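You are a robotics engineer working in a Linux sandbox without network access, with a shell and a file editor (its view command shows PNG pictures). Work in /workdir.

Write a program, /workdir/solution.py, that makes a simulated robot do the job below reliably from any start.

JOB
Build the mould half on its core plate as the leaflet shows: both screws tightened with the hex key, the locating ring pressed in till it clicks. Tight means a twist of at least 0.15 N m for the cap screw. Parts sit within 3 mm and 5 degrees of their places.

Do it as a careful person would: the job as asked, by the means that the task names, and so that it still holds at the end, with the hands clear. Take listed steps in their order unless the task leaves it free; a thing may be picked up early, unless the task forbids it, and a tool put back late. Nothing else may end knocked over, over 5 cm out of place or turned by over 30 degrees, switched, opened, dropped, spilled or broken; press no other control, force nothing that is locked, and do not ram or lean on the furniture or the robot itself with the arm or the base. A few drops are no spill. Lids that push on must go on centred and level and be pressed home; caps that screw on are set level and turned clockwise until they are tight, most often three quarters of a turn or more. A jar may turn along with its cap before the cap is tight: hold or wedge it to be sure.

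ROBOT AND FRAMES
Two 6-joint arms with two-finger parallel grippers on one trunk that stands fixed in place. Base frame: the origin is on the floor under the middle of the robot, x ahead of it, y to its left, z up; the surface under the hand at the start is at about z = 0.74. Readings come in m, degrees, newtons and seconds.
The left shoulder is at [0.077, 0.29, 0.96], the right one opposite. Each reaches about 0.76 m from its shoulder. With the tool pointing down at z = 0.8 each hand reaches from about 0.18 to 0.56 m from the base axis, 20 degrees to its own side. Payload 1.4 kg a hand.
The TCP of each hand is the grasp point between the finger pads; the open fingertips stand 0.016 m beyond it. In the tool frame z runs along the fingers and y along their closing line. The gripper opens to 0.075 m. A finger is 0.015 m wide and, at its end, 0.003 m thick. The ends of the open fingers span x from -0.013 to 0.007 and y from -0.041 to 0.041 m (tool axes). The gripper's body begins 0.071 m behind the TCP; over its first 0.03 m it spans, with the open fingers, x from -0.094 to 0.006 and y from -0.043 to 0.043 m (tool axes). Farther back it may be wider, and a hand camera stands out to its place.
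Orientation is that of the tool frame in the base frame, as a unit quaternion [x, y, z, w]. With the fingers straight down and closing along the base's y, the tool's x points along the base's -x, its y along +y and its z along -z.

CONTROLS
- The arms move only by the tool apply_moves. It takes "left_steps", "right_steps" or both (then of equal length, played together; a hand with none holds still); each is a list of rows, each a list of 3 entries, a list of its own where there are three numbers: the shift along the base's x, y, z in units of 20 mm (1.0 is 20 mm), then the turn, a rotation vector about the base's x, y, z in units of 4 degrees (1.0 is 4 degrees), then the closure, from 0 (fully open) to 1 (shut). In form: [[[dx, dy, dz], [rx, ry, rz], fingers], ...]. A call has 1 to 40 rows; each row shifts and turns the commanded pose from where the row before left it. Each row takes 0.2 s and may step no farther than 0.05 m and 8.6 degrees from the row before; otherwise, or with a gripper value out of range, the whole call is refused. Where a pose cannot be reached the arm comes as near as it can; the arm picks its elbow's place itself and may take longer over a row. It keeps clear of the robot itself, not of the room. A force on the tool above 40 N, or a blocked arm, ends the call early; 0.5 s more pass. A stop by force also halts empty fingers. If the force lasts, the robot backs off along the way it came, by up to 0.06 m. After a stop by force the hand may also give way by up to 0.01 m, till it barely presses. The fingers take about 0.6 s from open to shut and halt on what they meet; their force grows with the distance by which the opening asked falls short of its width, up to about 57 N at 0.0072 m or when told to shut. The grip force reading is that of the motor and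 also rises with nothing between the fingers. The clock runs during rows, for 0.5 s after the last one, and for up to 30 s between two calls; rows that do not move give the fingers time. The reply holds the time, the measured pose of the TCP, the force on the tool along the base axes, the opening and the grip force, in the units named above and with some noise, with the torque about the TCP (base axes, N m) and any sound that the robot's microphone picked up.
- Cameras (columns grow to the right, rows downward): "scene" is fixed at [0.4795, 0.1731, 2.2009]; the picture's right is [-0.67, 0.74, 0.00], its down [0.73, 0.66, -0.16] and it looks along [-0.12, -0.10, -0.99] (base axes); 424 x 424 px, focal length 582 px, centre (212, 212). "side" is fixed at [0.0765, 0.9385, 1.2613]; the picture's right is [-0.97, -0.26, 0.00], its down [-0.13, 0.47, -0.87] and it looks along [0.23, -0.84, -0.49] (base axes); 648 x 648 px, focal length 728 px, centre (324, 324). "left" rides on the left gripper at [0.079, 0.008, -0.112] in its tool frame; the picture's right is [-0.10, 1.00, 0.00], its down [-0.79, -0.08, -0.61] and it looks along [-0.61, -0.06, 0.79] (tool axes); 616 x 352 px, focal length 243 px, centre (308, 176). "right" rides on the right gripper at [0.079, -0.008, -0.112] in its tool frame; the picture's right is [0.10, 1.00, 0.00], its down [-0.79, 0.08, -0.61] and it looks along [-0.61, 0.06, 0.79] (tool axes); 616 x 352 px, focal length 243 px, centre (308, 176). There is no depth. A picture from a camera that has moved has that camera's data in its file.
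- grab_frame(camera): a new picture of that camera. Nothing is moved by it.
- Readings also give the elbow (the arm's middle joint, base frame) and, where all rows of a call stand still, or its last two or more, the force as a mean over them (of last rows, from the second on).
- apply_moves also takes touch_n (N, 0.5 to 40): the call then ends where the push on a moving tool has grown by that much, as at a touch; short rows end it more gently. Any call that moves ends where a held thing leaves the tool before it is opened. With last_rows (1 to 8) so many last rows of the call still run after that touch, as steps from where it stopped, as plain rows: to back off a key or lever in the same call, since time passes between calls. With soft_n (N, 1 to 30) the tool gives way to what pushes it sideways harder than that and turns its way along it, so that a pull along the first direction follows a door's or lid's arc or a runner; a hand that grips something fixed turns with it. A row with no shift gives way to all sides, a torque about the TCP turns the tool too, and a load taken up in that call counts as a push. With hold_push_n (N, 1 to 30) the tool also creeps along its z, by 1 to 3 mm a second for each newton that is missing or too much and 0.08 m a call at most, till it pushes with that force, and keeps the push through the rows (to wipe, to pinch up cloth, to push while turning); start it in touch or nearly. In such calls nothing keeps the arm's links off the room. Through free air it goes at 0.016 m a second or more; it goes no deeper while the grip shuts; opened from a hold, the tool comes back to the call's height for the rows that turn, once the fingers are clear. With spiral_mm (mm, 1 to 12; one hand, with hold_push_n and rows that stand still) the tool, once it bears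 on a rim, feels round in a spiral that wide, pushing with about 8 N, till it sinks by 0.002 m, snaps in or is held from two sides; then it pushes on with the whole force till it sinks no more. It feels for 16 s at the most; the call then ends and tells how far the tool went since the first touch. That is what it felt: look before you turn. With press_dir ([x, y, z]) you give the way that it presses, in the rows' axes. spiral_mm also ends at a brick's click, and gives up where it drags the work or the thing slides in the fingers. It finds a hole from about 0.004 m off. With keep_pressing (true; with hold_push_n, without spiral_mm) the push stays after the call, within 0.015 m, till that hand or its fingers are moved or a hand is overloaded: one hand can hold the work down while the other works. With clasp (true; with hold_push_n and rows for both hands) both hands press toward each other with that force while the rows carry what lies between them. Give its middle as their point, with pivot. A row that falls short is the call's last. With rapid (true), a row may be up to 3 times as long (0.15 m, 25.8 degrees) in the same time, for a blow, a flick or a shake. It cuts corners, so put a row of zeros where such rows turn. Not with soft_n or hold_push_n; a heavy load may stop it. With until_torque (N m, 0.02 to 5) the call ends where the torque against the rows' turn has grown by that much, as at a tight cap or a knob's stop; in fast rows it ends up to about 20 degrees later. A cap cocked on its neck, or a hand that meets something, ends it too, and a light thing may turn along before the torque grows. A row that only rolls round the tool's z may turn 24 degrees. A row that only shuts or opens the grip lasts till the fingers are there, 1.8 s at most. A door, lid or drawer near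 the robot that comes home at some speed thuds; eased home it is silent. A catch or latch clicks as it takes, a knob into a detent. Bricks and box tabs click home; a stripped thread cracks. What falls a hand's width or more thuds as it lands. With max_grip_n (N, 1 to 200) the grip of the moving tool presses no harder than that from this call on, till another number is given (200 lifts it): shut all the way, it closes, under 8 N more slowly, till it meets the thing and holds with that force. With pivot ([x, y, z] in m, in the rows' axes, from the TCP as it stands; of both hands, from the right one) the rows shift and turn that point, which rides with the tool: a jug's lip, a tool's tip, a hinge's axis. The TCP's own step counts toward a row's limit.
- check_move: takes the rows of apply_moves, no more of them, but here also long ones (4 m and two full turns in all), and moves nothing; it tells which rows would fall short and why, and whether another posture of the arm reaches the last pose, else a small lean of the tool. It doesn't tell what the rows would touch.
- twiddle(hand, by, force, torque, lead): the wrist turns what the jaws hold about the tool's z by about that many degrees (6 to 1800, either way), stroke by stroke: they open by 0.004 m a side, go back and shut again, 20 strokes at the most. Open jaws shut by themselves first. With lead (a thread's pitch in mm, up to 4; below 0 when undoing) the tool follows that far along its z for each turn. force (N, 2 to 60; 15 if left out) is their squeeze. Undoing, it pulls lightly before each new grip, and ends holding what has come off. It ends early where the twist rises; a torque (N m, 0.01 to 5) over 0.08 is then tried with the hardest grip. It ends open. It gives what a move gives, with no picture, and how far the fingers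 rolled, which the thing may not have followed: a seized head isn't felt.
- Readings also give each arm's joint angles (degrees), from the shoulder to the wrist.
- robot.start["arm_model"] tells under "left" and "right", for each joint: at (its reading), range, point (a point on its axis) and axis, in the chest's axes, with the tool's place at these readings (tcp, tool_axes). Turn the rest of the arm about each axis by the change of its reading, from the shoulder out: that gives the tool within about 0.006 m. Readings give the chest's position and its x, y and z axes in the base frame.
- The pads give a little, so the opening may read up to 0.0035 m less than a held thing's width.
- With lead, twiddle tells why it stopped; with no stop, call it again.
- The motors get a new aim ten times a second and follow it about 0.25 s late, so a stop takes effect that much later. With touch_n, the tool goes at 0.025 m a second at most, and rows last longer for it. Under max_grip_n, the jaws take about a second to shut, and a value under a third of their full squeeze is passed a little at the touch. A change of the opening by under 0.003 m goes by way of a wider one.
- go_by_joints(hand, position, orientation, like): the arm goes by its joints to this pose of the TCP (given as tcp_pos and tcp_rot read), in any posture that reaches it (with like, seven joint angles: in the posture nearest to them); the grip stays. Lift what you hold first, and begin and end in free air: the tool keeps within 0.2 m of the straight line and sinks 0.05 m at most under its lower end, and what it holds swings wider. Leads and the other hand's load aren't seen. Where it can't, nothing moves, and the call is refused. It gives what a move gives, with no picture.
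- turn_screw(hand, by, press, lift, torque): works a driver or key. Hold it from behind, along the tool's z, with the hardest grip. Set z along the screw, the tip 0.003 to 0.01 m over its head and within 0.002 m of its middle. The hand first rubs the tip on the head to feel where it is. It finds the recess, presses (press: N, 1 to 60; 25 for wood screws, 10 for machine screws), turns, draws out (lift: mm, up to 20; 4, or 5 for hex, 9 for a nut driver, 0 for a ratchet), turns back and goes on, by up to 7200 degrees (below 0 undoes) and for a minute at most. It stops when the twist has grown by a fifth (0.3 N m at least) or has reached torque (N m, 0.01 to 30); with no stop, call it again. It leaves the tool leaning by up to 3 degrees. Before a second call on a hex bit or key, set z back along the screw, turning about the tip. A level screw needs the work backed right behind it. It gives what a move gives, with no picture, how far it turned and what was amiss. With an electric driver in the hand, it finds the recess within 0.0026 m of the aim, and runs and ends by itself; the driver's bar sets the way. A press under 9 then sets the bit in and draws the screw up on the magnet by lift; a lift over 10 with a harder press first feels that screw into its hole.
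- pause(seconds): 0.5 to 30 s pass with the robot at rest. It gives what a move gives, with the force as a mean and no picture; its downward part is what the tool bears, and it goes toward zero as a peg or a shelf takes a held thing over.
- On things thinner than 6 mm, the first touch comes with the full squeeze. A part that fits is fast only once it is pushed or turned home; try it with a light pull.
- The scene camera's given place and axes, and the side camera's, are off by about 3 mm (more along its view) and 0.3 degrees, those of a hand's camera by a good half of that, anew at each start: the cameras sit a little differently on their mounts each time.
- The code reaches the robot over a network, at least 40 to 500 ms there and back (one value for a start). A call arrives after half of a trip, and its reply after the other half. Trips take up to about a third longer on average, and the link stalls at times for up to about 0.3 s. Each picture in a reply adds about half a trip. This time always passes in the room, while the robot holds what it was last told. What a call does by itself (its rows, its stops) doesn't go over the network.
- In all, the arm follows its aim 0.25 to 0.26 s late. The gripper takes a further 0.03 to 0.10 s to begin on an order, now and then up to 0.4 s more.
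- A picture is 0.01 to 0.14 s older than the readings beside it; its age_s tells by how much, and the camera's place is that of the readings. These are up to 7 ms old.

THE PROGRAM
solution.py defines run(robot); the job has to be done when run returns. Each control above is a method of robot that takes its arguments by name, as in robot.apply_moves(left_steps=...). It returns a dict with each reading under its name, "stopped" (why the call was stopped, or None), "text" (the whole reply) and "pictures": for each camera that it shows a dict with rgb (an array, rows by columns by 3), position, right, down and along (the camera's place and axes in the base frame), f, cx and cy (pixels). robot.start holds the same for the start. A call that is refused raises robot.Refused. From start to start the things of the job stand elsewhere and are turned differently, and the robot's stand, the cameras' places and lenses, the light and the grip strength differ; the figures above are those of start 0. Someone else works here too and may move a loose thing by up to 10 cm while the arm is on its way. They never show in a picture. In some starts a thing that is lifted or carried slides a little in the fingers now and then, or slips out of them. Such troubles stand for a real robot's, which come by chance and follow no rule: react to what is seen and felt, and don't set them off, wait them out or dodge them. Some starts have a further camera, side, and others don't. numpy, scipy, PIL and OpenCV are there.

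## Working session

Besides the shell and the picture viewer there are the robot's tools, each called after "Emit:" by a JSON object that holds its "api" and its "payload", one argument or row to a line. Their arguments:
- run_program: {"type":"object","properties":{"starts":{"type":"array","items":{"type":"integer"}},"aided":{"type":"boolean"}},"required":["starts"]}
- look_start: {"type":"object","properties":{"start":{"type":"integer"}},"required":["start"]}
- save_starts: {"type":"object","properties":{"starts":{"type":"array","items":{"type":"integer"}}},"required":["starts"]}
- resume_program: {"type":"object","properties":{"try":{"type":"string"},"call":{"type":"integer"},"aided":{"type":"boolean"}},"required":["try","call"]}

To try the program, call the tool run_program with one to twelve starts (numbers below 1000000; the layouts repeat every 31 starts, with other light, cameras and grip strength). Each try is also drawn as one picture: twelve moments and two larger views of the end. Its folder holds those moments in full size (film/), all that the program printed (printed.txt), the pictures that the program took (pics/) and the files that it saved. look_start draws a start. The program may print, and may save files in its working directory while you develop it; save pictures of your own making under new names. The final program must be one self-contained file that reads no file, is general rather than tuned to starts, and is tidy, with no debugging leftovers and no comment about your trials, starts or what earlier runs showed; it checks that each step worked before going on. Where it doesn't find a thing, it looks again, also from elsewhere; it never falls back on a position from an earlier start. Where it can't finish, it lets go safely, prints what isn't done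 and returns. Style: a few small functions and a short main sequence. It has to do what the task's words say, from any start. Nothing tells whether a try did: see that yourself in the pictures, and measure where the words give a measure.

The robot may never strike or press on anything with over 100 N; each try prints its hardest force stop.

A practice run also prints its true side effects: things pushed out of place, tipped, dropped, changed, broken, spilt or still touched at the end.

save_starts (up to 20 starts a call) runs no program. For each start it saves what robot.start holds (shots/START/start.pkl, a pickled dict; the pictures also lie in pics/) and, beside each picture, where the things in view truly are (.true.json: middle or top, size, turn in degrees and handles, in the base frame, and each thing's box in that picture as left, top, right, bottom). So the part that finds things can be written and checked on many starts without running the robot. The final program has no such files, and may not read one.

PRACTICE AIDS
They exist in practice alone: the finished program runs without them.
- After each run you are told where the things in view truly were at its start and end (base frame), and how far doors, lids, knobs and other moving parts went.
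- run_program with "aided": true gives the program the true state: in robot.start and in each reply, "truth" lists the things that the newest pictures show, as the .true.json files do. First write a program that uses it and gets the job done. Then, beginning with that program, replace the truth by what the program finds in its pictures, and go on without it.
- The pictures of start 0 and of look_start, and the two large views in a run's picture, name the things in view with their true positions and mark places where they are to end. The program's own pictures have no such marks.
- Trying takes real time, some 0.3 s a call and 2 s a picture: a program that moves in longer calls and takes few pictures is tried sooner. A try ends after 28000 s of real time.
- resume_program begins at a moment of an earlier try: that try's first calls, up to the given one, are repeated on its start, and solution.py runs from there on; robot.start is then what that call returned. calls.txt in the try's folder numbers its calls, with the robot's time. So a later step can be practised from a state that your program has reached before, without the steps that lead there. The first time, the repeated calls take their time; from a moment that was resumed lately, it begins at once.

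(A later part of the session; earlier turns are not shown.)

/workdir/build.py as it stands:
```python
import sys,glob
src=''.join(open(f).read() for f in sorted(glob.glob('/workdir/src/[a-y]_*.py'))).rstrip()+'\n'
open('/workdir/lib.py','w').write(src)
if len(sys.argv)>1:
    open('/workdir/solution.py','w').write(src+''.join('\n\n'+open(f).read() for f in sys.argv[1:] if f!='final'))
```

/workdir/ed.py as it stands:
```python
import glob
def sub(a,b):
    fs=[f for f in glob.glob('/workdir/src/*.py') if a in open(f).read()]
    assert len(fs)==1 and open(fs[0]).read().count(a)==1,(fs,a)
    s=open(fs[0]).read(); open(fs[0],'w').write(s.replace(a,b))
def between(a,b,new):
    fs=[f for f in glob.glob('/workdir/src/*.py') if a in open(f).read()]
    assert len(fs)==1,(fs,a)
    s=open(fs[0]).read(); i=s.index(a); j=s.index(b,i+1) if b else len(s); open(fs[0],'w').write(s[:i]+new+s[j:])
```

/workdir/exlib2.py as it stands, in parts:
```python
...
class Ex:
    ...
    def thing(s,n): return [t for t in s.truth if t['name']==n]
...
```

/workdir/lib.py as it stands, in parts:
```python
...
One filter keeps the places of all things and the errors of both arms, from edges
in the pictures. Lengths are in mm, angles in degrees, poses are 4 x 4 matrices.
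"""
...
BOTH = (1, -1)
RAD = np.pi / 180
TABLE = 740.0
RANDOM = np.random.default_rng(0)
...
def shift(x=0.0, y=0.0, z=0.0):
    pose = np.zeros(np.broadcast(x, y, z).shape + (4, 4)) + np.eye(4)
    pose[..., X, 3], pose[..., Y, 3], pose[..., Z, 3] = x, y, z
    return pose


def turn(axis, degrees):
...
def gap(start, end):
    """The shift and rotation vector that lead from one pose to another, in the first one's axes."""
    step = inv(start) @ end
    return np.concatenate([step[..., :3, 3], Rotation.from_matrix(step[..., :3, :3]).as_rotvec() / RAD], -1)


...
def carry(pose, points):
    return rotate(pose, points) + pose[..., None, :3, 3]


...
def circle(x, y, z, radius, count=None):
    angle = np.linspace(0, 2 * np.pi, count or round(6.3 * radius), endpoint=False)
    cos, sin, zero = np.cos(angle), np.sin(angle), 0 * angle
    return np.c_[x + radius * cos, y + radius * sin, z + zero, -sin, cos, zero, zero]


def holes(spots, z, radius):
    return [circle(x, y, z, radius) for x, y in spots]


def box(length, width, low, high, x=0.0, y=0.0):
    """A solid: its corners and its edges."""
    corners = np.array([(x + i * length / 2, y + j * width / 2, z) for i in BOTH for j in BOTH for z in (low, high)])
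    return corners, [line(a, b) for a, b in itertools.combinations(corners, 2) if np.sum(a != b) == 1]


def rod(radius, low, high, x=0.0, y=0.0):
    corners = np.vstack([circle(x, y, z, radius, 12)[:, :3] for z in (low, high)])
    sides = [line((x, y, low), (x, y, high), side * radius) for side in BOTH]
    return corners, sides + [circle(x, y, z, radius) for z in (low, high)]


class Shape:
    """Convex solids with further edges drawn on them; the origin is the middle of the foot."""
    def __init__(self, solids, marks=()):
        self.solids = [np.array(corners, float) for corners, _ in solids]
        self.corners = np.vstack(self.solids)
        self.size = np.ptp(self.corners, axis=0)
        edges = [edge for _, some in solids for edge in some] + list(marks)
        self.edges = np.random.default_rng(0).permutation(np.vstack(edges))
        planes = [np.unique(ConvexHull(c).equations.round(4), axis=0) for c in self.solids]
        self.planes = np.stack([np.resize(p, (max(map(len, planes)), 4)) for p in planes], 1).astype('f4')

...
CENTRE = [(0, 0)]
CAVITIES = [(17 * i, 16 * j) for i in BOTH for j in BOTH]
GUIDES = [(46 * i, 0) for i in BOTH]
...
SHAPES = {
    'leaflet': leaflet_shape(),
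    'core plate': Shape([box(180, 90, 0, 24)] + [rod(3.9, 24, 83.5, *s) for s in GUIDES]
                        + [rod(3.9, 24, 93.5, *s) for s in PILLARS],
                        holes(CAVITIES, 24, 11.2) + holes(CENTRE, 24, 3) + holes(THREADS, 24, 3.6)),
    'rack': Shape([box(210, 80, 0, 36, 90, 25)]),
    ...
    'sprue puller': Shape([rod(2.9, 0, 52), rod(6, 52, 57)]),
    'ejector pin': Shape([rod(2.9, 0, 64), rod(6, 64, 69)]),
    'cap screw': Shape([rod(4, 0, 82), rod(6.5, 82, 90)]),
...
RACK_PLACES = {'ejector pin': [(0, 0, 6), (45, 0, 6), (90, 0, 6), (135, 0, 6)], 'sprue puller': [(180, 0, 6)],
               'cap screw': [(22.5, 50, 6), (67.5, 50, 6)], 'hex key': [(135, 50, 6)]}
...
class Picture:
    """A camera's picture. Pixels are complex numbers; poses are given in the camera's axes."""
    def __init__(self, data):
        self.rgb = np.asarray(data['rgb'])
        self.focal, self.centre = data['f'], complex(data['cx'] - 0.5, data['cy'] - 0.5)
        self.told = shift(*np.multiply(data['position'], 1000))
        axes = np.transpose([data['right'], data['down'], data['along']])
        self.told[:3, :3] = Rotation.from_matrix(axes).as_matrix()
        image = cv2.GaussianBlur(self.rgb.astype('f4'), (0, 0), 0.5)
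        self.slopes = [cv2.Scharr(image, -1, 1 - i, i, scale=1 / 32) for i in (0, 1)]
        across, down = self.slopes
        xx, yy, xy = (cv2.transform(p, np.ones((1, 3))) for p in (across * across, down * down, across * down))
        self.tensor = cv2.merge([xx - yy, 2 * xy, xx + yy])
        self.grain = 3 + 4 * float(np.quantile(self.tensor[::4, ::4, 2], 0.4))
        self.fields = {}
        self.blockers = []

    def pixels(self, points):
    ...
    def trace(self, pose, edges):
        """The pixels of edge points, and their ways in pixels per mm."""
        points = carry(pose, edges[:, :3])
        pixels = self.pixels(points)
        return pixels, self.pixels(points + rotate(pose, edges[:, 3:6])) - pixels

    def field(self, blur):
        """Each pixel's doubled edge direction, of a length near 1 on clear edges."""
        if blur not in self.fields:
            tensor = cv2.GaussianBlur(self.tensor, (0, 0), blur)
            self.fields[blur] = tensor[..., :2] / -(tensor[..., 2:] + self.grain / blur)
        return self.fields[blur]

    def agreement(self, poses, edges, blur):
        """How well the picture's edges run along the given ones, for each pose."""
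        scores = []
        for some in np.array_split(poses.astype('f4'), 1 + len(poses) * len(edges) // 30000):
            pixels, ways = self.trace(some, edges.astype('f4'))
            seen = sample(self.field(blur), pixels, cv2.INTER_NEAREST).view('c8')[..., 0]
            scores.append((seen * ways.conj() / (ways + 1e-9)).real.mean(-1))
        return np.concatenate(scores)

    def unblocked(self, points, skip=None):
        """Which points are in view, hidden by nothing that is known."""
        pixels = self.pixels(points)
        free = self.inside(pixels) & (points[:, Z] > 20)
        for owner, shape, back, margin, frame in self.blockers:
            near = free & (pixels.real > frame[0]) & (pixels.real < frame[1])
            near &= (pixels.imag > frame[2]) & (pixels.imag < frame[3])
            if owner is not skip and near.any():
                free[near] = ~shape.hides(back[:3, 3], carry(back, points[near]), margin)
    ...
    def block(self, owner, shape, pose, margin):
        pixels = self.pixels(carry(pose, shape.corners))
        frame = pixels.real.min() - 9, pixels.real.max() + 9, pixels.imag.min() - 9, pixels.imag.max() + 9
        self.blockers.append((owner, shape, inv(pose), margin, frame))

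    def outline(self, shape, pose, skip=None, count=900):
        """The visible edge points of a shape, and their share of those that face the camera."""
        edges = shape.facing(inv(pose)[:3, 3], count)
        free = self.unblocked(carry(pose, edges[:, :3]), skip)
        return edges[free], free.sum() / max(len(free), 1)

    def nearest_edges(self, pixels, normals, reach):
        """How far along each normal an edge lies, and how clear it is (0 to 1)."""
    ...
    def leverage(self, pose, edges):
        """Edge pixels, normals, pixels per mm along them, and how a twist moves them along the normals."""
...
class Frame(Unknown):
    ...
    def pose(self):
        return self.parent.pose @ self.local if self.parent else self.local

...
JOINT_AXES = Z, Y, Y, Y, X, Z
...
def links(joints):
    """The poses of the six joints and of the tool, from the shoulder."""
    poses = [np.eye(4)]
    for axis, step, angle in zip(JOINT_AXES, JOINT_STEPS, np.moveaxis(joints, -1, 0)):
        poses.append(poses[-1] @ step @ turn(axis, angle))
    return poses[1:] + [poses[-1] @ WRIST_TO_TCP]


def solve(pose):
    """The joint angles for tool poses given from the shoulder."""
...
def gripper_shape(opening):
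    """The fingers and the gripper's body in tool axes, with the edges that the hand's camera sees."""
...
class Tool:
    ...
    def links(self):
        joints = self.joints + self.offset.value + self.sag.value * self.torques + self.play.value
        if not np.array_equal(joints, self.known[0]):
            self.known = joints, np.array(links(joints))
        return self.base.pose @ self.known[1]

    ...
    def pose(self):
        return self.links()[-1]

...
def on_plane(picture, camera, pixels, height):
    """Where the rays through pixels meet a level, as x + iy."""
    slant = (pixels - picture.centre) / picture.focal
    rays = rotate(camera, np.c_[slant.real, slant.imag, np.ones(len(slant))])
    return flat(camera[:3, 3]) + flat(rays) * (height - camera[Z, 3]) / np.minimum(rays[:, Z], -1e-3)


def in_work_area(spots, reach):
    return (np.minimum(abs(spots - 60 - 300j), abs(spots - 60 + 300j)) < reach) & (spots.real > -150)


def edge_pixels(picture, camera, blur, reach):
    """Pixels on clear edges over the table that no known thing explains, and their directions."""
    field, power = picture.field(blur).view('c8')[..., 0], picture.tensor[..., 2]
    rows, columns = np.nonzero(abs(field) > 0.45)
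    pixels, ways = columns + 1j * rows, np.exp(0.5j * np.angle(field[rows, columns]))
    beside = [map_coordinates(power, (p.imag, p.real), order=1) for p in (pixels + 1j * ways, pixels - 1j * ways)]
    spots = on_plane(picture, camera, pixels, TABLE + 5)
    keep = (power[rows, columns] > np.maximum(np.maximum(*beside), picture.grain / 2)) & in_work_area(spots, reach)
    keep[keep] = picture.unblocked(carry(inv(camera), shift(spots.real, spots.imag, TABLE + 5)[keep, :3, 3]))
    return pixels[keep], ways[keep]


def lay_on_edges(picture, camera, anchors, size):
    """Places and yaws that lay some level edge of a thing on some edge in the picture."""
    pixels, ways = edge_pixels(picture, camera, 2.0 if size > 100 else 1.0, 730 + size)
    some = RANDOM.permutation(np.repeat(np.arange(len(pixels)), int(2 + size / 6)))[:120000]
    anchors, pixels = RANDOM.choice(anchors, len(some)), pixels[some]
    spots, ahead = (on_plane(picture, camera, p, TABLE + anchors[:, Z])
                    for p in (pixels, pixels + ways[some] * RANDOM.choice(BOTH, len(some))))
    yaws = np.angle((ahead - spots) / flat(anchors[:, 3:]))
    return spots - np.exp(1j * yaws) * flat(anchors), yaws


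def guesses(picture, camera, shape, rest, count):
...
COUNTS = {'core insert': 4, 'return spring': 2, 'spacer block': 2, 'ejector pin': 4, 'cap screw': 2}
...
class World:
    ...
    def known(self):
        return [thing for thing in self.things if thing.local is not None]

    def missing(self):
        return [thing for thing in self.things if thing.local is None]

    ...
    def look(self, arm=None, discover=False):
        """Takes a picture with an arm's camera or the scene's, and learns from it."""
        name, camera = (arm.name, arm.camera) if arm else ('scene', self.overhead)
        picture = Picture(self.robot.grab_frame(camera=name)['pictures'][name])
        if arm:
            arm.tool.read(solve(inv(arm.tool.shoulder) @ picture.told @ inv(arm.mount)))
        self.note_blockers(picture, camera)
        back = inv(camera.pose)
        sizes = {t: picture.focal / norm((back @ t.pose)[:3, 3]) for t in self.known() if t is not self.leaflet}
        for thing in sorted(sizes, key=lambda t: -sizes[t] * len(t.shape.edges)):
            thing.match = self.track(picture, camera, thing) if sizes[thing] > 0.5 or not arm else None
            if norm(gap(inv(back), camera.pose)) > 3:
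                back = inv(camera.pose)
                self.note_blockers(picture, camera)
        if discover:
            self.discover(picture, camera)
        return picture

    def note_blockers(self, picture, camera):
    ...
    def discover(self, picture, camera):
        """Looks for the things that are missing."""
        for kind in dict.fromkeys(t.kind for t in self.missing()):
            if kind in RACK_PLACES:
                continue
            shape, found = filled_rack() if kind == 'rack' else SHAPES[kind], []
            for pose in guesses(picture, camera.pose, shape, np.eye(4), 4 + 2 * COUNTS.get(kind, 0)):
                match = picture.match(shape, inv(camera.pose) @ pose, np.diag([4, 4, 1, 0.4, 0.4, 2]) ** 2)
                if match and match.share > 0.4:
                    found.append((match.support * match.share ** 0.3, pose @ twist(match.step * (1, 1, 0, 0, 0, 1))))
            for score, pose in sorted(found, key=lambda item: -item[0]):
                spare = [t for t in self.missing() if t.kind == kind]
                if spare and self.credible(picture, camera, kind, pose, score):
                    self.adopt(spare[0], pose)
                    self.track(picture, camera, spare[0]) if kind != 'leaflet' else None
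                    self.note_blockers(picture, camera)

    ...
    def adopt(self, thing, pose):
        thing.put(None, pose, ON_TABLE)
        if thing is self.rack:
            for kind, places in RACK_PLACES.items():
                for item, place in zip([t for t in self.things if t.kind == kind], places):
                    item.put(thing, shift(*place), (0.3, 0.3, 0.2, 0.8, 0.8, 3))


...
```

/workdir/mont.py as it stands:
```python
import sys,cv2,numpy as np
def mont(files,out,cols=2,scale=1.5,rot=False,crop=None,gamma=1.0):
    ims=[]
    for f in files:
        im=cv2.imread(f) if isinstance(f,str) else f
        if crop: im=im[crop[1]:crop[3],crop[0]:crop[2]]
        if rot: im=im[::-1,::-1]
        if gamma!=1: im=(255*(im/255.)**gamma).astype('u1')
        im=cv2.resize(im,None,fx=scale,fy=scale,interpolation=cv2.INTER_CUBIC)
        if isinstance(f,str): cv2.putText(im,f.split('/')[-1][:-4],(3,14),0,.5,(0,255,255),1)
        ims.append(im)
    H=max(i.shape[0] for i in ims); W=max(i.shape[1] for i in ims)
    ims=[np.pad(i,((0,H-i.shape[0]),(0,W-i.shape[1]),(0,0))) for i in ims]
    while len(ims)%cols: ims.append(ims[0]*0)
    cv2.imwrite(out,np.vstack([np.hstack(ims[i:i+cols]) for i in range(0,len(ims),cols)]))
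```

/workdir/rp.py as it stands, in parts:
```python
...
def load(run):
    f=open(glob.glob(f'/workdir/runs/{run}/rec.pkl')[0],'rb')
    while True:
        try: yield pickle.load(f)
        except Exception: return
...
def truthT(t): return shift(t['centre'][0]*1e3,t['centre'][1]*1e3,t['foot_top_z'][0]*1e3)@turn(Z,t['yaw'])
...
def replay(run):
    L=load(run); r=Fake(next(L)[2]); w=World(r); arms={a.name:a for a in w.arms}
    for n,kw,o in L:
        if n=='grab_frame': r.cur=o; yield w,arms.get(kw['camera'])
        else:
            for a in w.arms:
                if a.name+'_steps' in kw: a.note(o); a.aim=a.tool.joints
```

View /workdir/v/a.png

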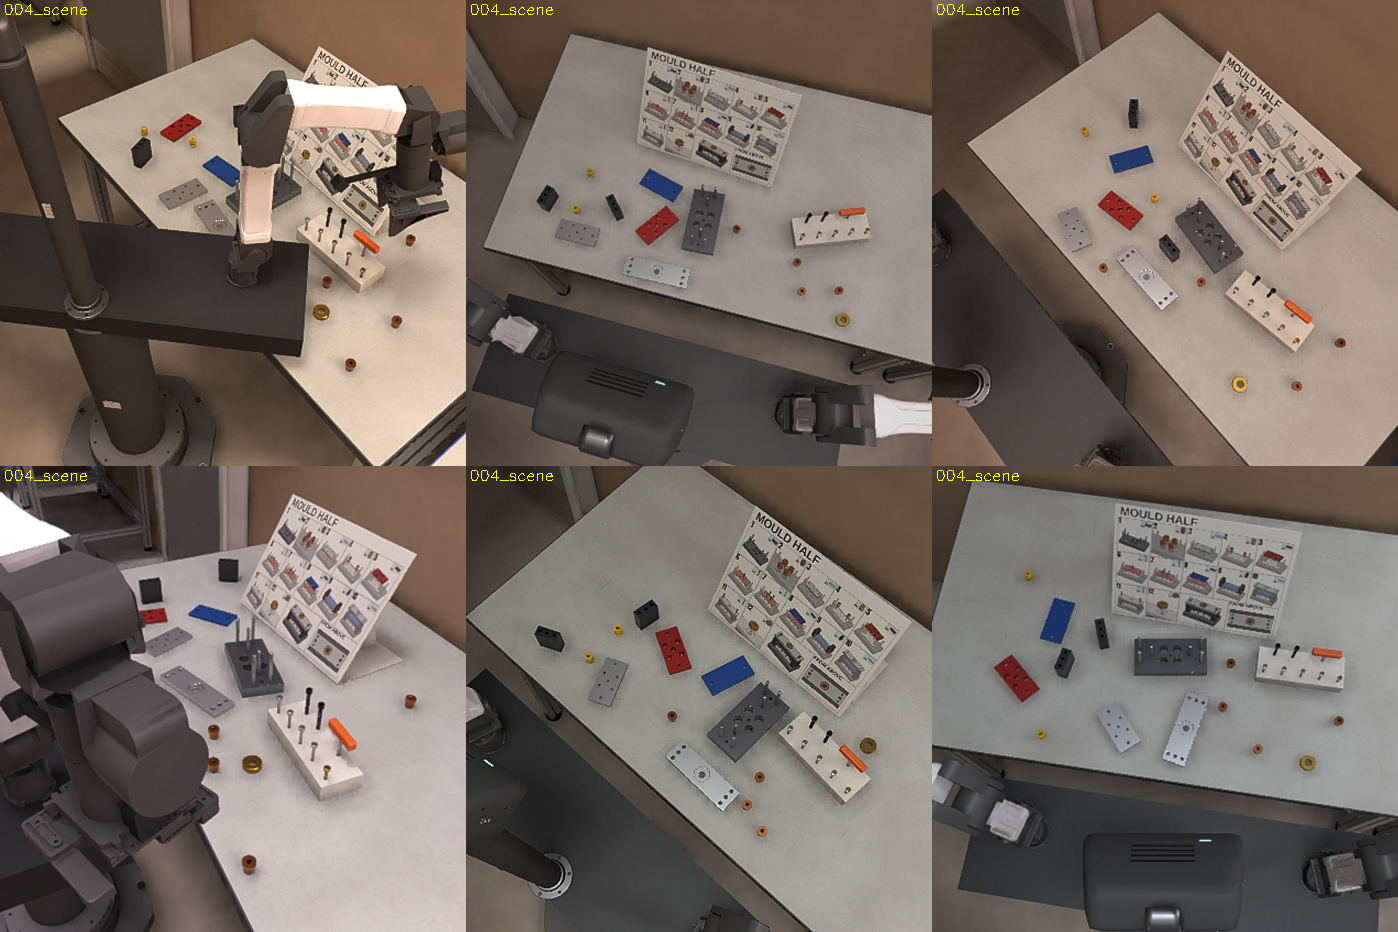

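```bash
cd /workdir && python - <<'E'
from ed import *
between("    def field(self, blur):","    def agreement",'''    def field(self, blur):
        """Each pixel's doubled edge direction, long on clear edges that stand out from those around."""
        if blur not in self.fields:
            tensor = cv2.GaussianBlur(self.tensor, (0, 0), blur)
            field = tensor[..., :2] / -(tensor[..., 2:] + self.grain / blur)
            self.fields[blur] = (field - 0.7 * cv2.blur(field, (17, 17))) * self.unexplained[..., None]
        return self.fields[blur]

    def cover(self, shape, pose):
        """Leaves what a known shape covers out of further searches."""
        for corners in shape.solids:
            points = carry(pose, corners)
            if points[:, Z].max() > 30:
                pixels = self.pixels(np.maximum(points, (-np.inf, -np.inf, 10)))
                cv2.fillConvexPoly(self.unexplained, cv2.convexHull(np.c_[pixels.real, pixels.imag].round().astype('i4')), 0)
        for field in self.fields.values():
            field[self.unexplained == 0] = 0

    def colours(self, points, skip=None):
        """The colours at those of the points that are in view."""
        pixels = self.pixels(points[self.unblocked(points, skip)]).round()
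        return self.rgb[pixels.imag.astype(int), pixels.real.astype(int)].astype('f4')

''')
sub("        self.fields = {}\n        self.blockers = []\n","        self.fields, self.blockers, self.unexplained = {}, [], np.ones(self.rgb.shape[:2], 'u1')\n")
between("def edge_pixels","def lay_on",'''def edge_pixels(picture, camera, blur, reach):
    """Pixels on clear edges over the table that no known thing explains, and their directions."""
    field, power = picture.field(blur).view('c8')[..., 0], picture.tensor[..., 2]
    rows, columns = np.nonzero((abs(field) > 0.35) & (power > picture.grain / 2))
    pixels, ways = columns + 1j * rows, np.exp(0.5j * np.angle(field[rows, columns]))
    beside = [map_coordinates(power, (p.imag, p.real), order=1) for p in (pixels + 1j * ways, pixels - 1j * ways)]
    keep = (power[rows, columns] > np.maximum(*beside)) & in_work_area(on_plane(picture, camera, pixels, TABLE), reach)
    return pixels[keep], ways[keep]


def table_colour(picture, camera):
    spots = shift(RANDOM.uniform(170, 800, 1500), RANDOM.uniform(-650, 650, 1500), TABLE)[:, :3, 3]
    colours = np.r_[picture.colours(carry(inv(camera), spots)), [(150, 150, 150)]]
    return np.quantile(colours, 0.65, axis=0)


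def tints(picture, thing, pose):
    """Hue, saturation and brightness, against the table's, over a thing at a pose."""
    colours = picture.colours(carry(pose, thing.shape.body), thing) / picture.white
    return cv2.cvtColor(np.r_[colours, [(1, 1, 1)]].astype('f4')[None], cv2.COLOR_RGB2HSV)[0].T


''')
sub("        planes = [np.unique(","""        self.body = np.vstack([RANDOM.dirichlet(np.full(len(c), 2 / len(c)), 120) @ c for c in self.solids[:1]])
        planes = [np.unique(""")
sub("""        for kind in dict.fromkeys(t.kind for t in self.missing()):
""","""        for _, shape, back, _, _ in picture.blockers:
            picture.cover(shape, inv(back))
        for kind in dict.fromkeys(t.kind for t in self.missing()):
""")
sub("""                    self.note_blockers(picture, camera)

    def credible""","""                    self.note_blockers(picture, camera)
                    picture.cover(shape, inv(camera.pose) @ spare[0].pose)

    def credible""")
sub("np.eye(4), 4 + 2 * COUNTS.get(kind, 0))","np.eye(4), 10)")
sub("""        back = inv(camera.pose)
        sizes""","""        picture.white, back = table_colour(picture, camera.pose), inv(camera.pose)
        sizes""")
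E
python build.py; cat > t9.py <<'E'
from rp import *
import collections
S=collections.defaultdict(list); D=[]
for r in sorted(glob.glob('runs/007*')):
  for w,a in replay(r[5:]):
    if not a:
        w.look(discover=True); print(r,[t.kind for t in w.known()][:3])
        for t in w.robot.start['truth']:
            sp=[x for x in w.missing() if x.kind==t['name'] and x.kind not in RACK_PLACES]
            if sp: w.adopt(sp[0],truthT(t))
            if t['name']=='ejector pin' and w.rack.local is None: w.adopt(w.rack,truthT(t)@shift(z=-6))
    p=w.look(a); cam=a.camera if a else w.overhead
    for t in w.known()[1:]:
        m=t.match
        if m and m.share>.7:
            h,s,v=tints(p,t,inv(cam.pose)@t.pose); k=s>=np.quantile(s,.6)
            S[t.kind,bool(a)].append((m.support,m.surprise,np.median((h[k]+60)%360-60),np.quantile(s,.75),np.median(v)))
            if a and m.support>.4: D.append((r,t.kind,w.robot.cur['pictures'][a.name],inv(cam.pose)@t.pose,a.side))
  if a: print('   ',np.array([gap(truthT(t),min((x.pose for x in w.known() if x.kind==t['name']),key=lambda M:norm((M-truthT(t))[:3,3])))[:3] for t in w.robot.start['truth']]).std(0))
for k in sorted(S):
    q=np.quantile(S[k],(.03,.5,.97),axis=0).T; print('%-14s'%k[0],int(k[1]),len(S[k]),'sup',q[0],'sur',q[1].round(),'h',q[2].round(),'s',q[3],'v',q[4])
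pickle.dump(D,open('views.pkl','wb'))
E
time python t9.py
```

```text
runs/007_start34 ['leaflet', 'core plate', 'rack']
    [2.55 2.84 0.15]
runs/007_start37 ['leaflet', 'core plate', 'rack']
    [2.71 2.25 0.12]
runs/007_start41 ['leaflet', 'core plate', 'rack']
    [1.67 1.39 0.14]
runs/007_start47 ['rack', 'sprue puller', 'ejector pin']
runs/007_start49 ['leaflet', 'core plate', 'rack']
    [3.09 2.13 0.1 ]
runs/007_start51 ['leaflet', 'core plate', 'rack']
    [1.51 1.59 0.14]
runs/007_start52 ['leaflet', 'core plate', 'rack']
    [1.39 1.58 0.15]
runs/007_start54 ['leaflet', 'core plate', 'rack']
    [1.85 2.05 0.1 ]
runs/007_start57 ['leaflet', 'core plate', 'rack']
runs/007_start60 ['leaflet', 'core plate', 'rack']
    [0.95 1.18 0.12]
cap screw      0 2 sup [0.77 0.8  0.82] sur [0. 0. 0.] h [28. 29. 31.] s [0.34 0.35 0.35] v [0.25 0.28 0.3 ]
cap screw      1 85 sup [0.36 0.72 0.9 ] sur [0. 1. 5.] h [  3.  34. 261.] s [0.08 0.13 0.42] v [0.13 0.25 0.34]
clamp plate    0 8 sup [0.7  0.79 0.84] sur [1. 2. 3.] h [201. 214. 221.] s [0.08 0.1  0.16] v [1.09 1.3  1.58]
clamp plate    1 69 sup [0.65 0.84 0.94] sur [0. 2. 7.] h [-24. 228. 269.] s [0.04 0.06 0.16] v [0.59 0.72 1.36]
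core insert    0 39 sup [0.72 0.9  0.96] sur [0. 0. 1.] h [14. 22. 51.] s [0.21 0.65 1.  ] v [0.55 0.85 1.6 ]
core insert    1 203 sup [0.55 0.71 0.88] sur [0. 1. 5.] h [21. 23. 24.] s [0.64 0.69 0.79] v [0.47 0.59 0.86]
core plate     0 9 sup [0.69 0.79 0.89] sur [0. 0. 0.] h [207. 227. 246.] s [0.09 0.12 0.18] v [0.41 0.54 1.5 ]
core plate     1 122 sup [0.64 0.79 0.88] sur [0. 2. 8.] h [ -1. 239. 262.] s [0.06 0.08 0.11] v [0.34 0.41 0.6 ]
ejector pin    0 1 sup [0.7 0.7 0.7] sur [0. 0. 0.] h [206. 206. 206.] s [0.11 0.11 0.11] v [1.46 1.46 1.46]
ejector pin    1 3 sup [0.59 0.6  0.61] sur [0. 0. 0.] h [21. 23. 24.] s [0.04 0.04 0.04] v [0.59 0.62 0.64]
ejector plate  0 9 sup [0.71 0.82 0.96] sur [0. 1. 1.] h [220. 222. 222.] s [0.67 0.74 0.76] v [0.7  0.77 1.26]
ejector plate  1 43 sup [0.58 0.71 0.92] sur [1. 2. 8.] h [221. 222. 224.] s [0.64 0.71 0.75] v [0.53 0.74 0.9 ]
hex key        0 10 sup [0.26 0.7  0.83] sur [0. 1. 5.] h [13. 16. 25.] s [0.13 0.63 0.8 ] v [0.72 0.89 1.23]
hex key        1 28 sup [0.24 0.43 0.51] sur [ 0.  2. 15.] h [14. 23. 70.] s [0.03 0.08 0.75] v [0.66 0.75 1.12]
pin retainer   0 9 sup [0.65 0.8  0.9 ] sur [0. 1. 2.] h [1. 1. 2.] s [0.55 0.72 0.76] v [0.74 0.86 1.11]
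pin retainer   1 52 sup [0.75 0.89 0.97] sur [0. 2. 7.] h [1. 2. 3.] s [0.65 0.76 0.78] v [0.61 0.76 1.05]
rack           0 10 sup [0.6  0.84 0.96] sur [0. 0. 0.] h [22. 29. 30.] s [0.03 0.05 0.07] v [1.1  1.16 1.2 ]
rack           1 51 sup [0.83 0.9  0.94] sur [0. 2. 7.] h [28. 36. 44.] s [0.04 0.09 0.13] v [0.7  0.97 1.22]
return spring  0 9 sup [0.65 0.77 0.85] sur [0. 0. 0.] h [32. 43. 44.] s [0.71 0.82 0.88] v [0.89 1.02 1.06]
return spring  1 39 sup [0.62 0.86 0.97] sur [0. 1. 6.] h [41. 44. 45.] s [0.77 0.87 0.96] v [0.5  0.87 1.13]
spacer block   0 9 sup [0.78 0.85 0.9 ] sur [0. 0. 2.] h [224. 231. 244.] s [0.08 0.11 0.13] v [0.24 0.3  0.45]
spacer block   1 51 sup [0.74 0.88 0.95] sur [0. 2. 8.] h [132. 248. 267.] s [0.06 0.09 0.11] v [0.15 0.24 0.34]
support plate  0 9 sup [0.72 0.81 0.91] sur [0. 1. 2.] h [204. 225. 258.] s [0.04 0.07 0.16] v [0.74 1.05 1.44]
support plate  1 45 sup [0.75 0.89 0.97] sur [0. 2. 8.] h [-15. 246. 274.] s [0.04 0.05 0.14] v [0.61 0.66 1.21]
real	0m26.080s
user	0m25.284s
sys	0m0.632s
```

```bash
cd /workdir && cat >> rp.py <<'E'
def crop(p,sh,M,size=330,over=True,g=.6,pad=1.25):
    u=p.pixels(carry(M,sh.corners)); c=complex(u.real.max()+u.real.min(),u.imag.max()+u.imag.min())/2; k=size/(pad*max(np.ptp(u.real),np.ptp(u.imag)))
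    im=cv2.warpAffine((255*(p.rgb[...,::-1]/255.)**g).astype('u1'),np.array([[k,0,size/2-k*c.real],[0,k,size/2-k*c.imag]]),(size,size),flags=cv2.INTER_CUBIC)
    if over:
        for v in (p.trace(M,p.outline(sh,M,None,3000)[0])[0]-c)*k+size/2*(1+1j): cv2.circle(im,(round(v.real),round(v.imag)),0,(0,255,0),-1)
    return im
E
cat > t10.py <<'E'
from rp import *
D=pickle.load(open('views.pkl','rb')); ims=[]
for k in ('hex key','core insert','return spring','cap screw'):
    V=sorted([d for d in D if d[1]==k],key=lambda d:d[3][2,3])
    for d in V[:5]: ims.append(crop(Picture(d[2]),SHAPES[k],d[3],300))
mont(ims,'v/a.png',5,1)
E
python t10.py
```

```text
(no output)
```

View /workdir/v/a.png

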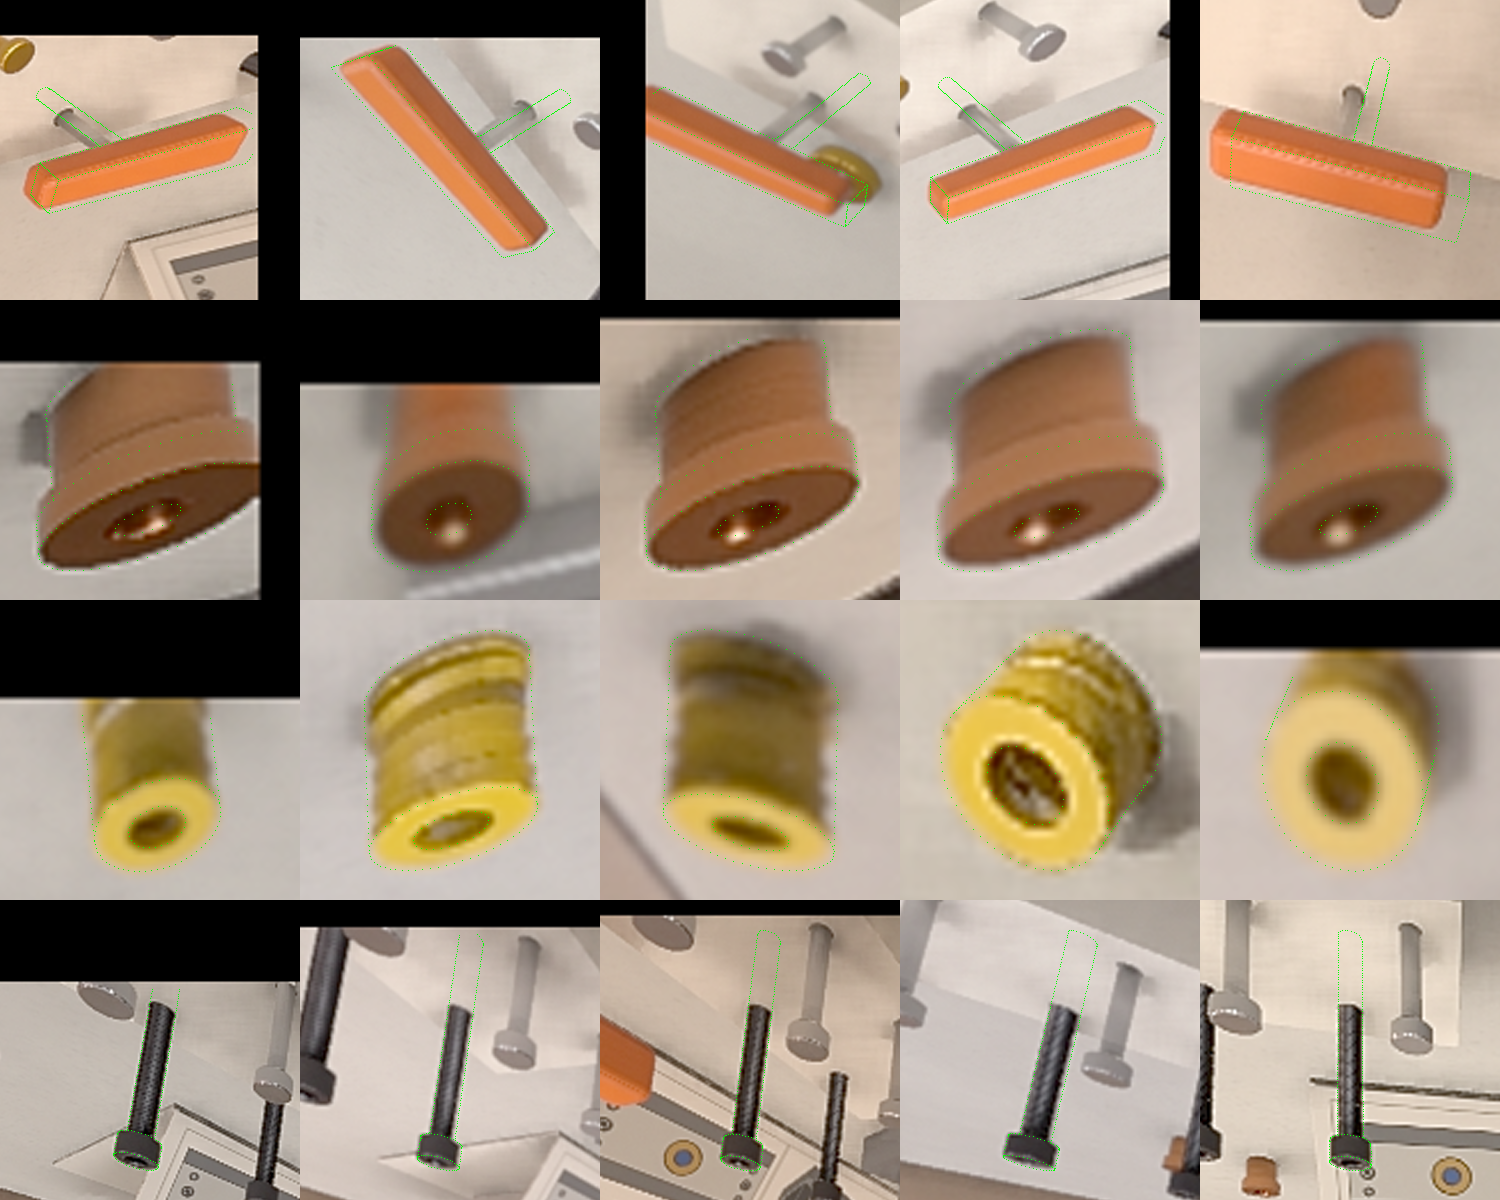

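```bash
cd /workdir && cat > dims.py <<'E'
from rp import *
def fitdims(V,make,x,refit=None,block=None,steps=(2,1,.4,.15),name=''):
    x=np.array(x,float)
    def score(x):
        sh=make(*x); tot=0
        for p,M in V:
            p.blockers=[]; p.block(0,gripper_shape(75),inv(p.mount),4) if hasattr(p,'mount') else 0
            if block: p.block(1,block,M,-.4)
            E,_=p.outline(sh,M,None,4000)
            if len(E)<20: continue
            u,n,L,J=p.leverage(M,E); o,c=p.nearest_edges(u,n,R)
            if refit is not None:
                d=np.zeros(6)
                for _ in range(3): W=c/(1+((o-J@d)/.6)**2)**2; d=np.linalg.solve(J.T*W@J+np.diag(1/np.square(refit)),J.T@(W*o))
                o=o-J@d
            tot+=np.mean(c/(1+(o/(R/3))**2))
        return tot/len(V)
    for st in steps:
        R=4 if st>=1 else 2; best=score(x)
        for rep in range(2):
          for i in range(len(x)):
            for sg in (1,-1):
                while True:
                    y=x.copy(); y[i]+=sg*st*(1 if abs(x[i])>12 else .3); s=score(y)
                    if s<=best: break
                    x,best=y,s
    print(name,len(V),x,'%.3f'%best,flush=True); return x
def views(D,k,n=16):
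    out=[]
    for d in sorted([d for d in D if d[1]==k],key=lambda d:norm(d[3][:3,3]))[:n]:
        p=Picture(d[2]); p.mount=shift(79.1,8*d[4],-112.4)@turn(Z,90+5.6*d[4])@turn(X,-37.73); out.append((p,d[3]))
    return out
if __name__=='__main__':
    D=pickle.load(open('views.pkl','rb')); V=views(D,'rack',24); B=SHAPES['rack']
    fitdims(V,lambda x,y,L,W,a,b,r:Shape([box(L,W,a,b,x,y),rod(r,6,a,x,y)]),(140,50,70,14,77,91,3),block=B,name='key')
    fitdims(V,lambda x,y,r,R,a,b:Shape([s for d in (0,45) for s in (rod(r,6,a,x+d,y),rod(R,a,b,x+d,y))]),(22.5,50,4,6.5,88,96),block=B,name='screw')
    fitdims(V,lambda x,y,r,R,a,b:Shape([s for d in (0,45,90,135) for s in (rod(r,6,a,x+d,y),rod(R,a,b,x+d,y))]),(0,0,3,6,70,75),block=B,name='pin')
    fitdims(V,lambda x,y,r,R,a,b:Shape([rod(r,6,a,x,y),rod(R,a,b,x,y)]),(180,0,3,6,58,63),block=B,name='puller')
    P=(.5,.5,.3,.2,.2,1); st=(.4,.15)
    fitdims(V,lambda L,W,H:Shape([box(L,W,0,H,90,25)]),(210,80,36),P,name='rack',steps=st)
    fitdims(views(D,'core insert',30),lambda r,R,a,b,h:Shape([rod(r,0,a),rod(R,a,b)],holes(CENTRE,b,h)),(9,11,18,23,3.8),P,name='insert',steps=st)
    fitdims(views(D,'return spring',30),lambda R,b,h:Shape([rod(R,0,b)],holes(CENTRE,b,h)),(9.7,26,4.8),P,name='spring',steps=st)
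    fitdims(views(D,'spacer block'),lambda L,W,H,h:Shape([box(L,W,0,H)],holes([(0,-18),(0,0),(0,18)],H,h)),(24,56,62,4.2),P,name='spacer',steps=st)
    fitdims(views(D,'pin retainer'),lambda L,W,H,g,h:Shape([box(L,W,0,H)],holes(GUIDES,H,g)+holes(CAVITIES+CENTRE,H,h)),(116,56,12,4.2,6.55),P,name='ret',steps=st)
    fitdims(views(D,'support plate'),lambda L,W,H,g,h:Shape([box(L,W,0,H)],holes(GUIDES,H,g)+holes(CAVITIES+CENTRE,H,h)),(116,56,10,4.2,3.15),P,name='sup',steps=st)
E
time python dims.py
```

```text
key 24 [140.25  49.    67.55  13.9   78.    92.85   3.09] 0.653
screw 24 [22.65 49.    3.48  5.95 87.6  94.6 ] 0.737
pin 24 [ 0.18  0.85  2.82  5.48 69.15 74.85] 0.670
puller 24 [180.55   0.96   2.79   5.73  57.15  62.2 ] 0.558
rack 24 [210.25  80.15  35.85] 0.819
insert 30 [ 8.54 10.72 14.9  22.2   3.8 ] 0.768
spring 30 [ 9.58 25.85  4.56] 0.766
spacer 16 [23.85 56.   62.15  4.05] 0.828
ret 16 [116.    55.75  11.4    3.88   6.14] 0.846
sup 16 [116.25  56.25  10.21   3.96   3.19] 0.828
real	0m18.174s
user	0m17.620s
sys	0m0.434s
```

```bash
cd /workdir && cat > t11.py <<'E'
from rp import *
def series(L):
    cmd={}; out=[]
    for n,kw,o in L:
        for h,s in (('left',1),('right',-1)):
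            if h+'_tcp_pos' not in o: continue
            M=shift(*np.multiply(o[h+'_tcp_pos'],1000)); M[:3,:3]=Rotation.from_quat(o[h+'_tcp_rot']).as_matrix(); M=inv(shift(60,300*s,960))@M
            if n=='start': cmd[h]=M.copy(); cmd[h][:3,:3]=turn(Y,180)[:3,:3]
            if h+'_steps' in kw:
                Q=[solve(cmd[h])]
                for d,r,g in kw[h+'_steps']:
                    cmd[h][:3,3]+=np.multiply(d,20); cmd[h][:3,:3]=Rotation.from_rotvec(np.multiply(r,4*RAD)).as_matrix()@cmd[h][:3,:3]; Q.append(solve(cmd[h]))
                q=solve(M); A=links(q); F=np.array(o[h+'_ft_force']); Mo=np.array(o[h+'_moment'])
                tau=[(np.cross((M[:3,3]-a[:3,3])/1e3,F)+Mo)@a[:3,ax] for a,ax in zip(A,JOINT_AXES)]
                out.append((s,q-Q[-1],tau,Q[-1]-Q[max(-4,-len(Q))],q))
    return out
if __name__=='__main__':
  E=[];T=[];D=[]
  for r in sorted(glob.glob('runs/007*')):
    o=series(load(r[5:]))
    for s in BOTH:
        a=[x for x in o if x[0]==s]
        if len(a)>5: e=np.array([x[1] for x in a]); E+=list(e-e.mean(0)); t=np.array([x[2] for x in a]); T+=list(t-t.mean(0)); D+=[x[3] for x in a]
  E,T,D=map(np.array,(E,T,D))
  for j in range(6): print(j,'std e %.2f tau %.2f corr %.2f k %.1f'%(E[:,j].std(),T[:,j].std(),np.corrcoef(E[:,j],T[:,j])[0,1],np.polyfit(E[:,j]*RAD,T[:,j],1)[0]),'lag %.2f +- %.2f'%((E[:,j]*np.sign(D[:,j])).mean(),(E[:,j]*np.sign(D[:,j])).std()))
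  o=series([x[:3] for x in pickle.load(open('runs/006_start4/log.pkl','rb'))])
  for x in o[-11:-2]: print(x[1],np.array(x[2]))
E
python t11.py
```

```text
0 std e 0.22 tau 0.26 corr 0.21 k 14.4 lag -0.13 +- 0.17
1 std e 0.42 tau 0.34 corr -0.27 k -12.5 lag -0.15 +- 0.39
2 std e 0.63 tau 0.65 corr 0.21 k 12.6 lag -0.16 +- 0.61
3 std e 0.54 tau 0.45 corr -0.09 k -4.1 lag -0.13 +- 0.53
4 std e 0.27 tau 0.09 corr -0.13 k -2.7 lag -0.09 +- 0.25
5 std e 0.29 tau 0.06 corr 0.19 k 2.1 lag -0.09 +- 0.27
[ 0.19 -0.31 -0.21  0.16 -0.77 -0.  ] [ 0.14 -0.41 -0.02  0.23 -0.05  0.02]
[ 0.49 -0.43 -0.    0.08 -0.77  0.29] [ 0.73 -0.09  0.36  0.38 -0.11  0.05]
[ 0.92 -0.64  0.37 -0.05 -1.24  0.39] [ 0.92 -0.77 -0.24  0.14 -0.17  0.07]
[ 1.35 -0.66  0.37  0.14 -1.79  0.58] [ 1.73 -1.03 -0.44  0.1  -0.38  0.17]
[ 1.73 -0.72  0.53  0.29 -2.56  0.72] [ 2.32 -0.04  0.42  0.44 -0.51  0.16]
[ 2.15 -0.79  0.63  0.44 -3.11  1.03] [ 2.87 -0.33  0.43  0.61 -0.6   0.21]
[ 2.48 -0.84  0.65  0.78 -3.98  1.12] [ 3.29 -0.23  0.77  0.91 -0.77  0.25]
[ 2.92 -0.8   0.56  1.13 -4.49  1.43] [ 3.63 -0.4   0.54  0.76 -0.8   0.27]
[ 3.22 -0.89  0.64  1.17 -5.21  1.5 ] [ 4.05 -0.73 -0.01  0.38 -0.85  0.32]
```

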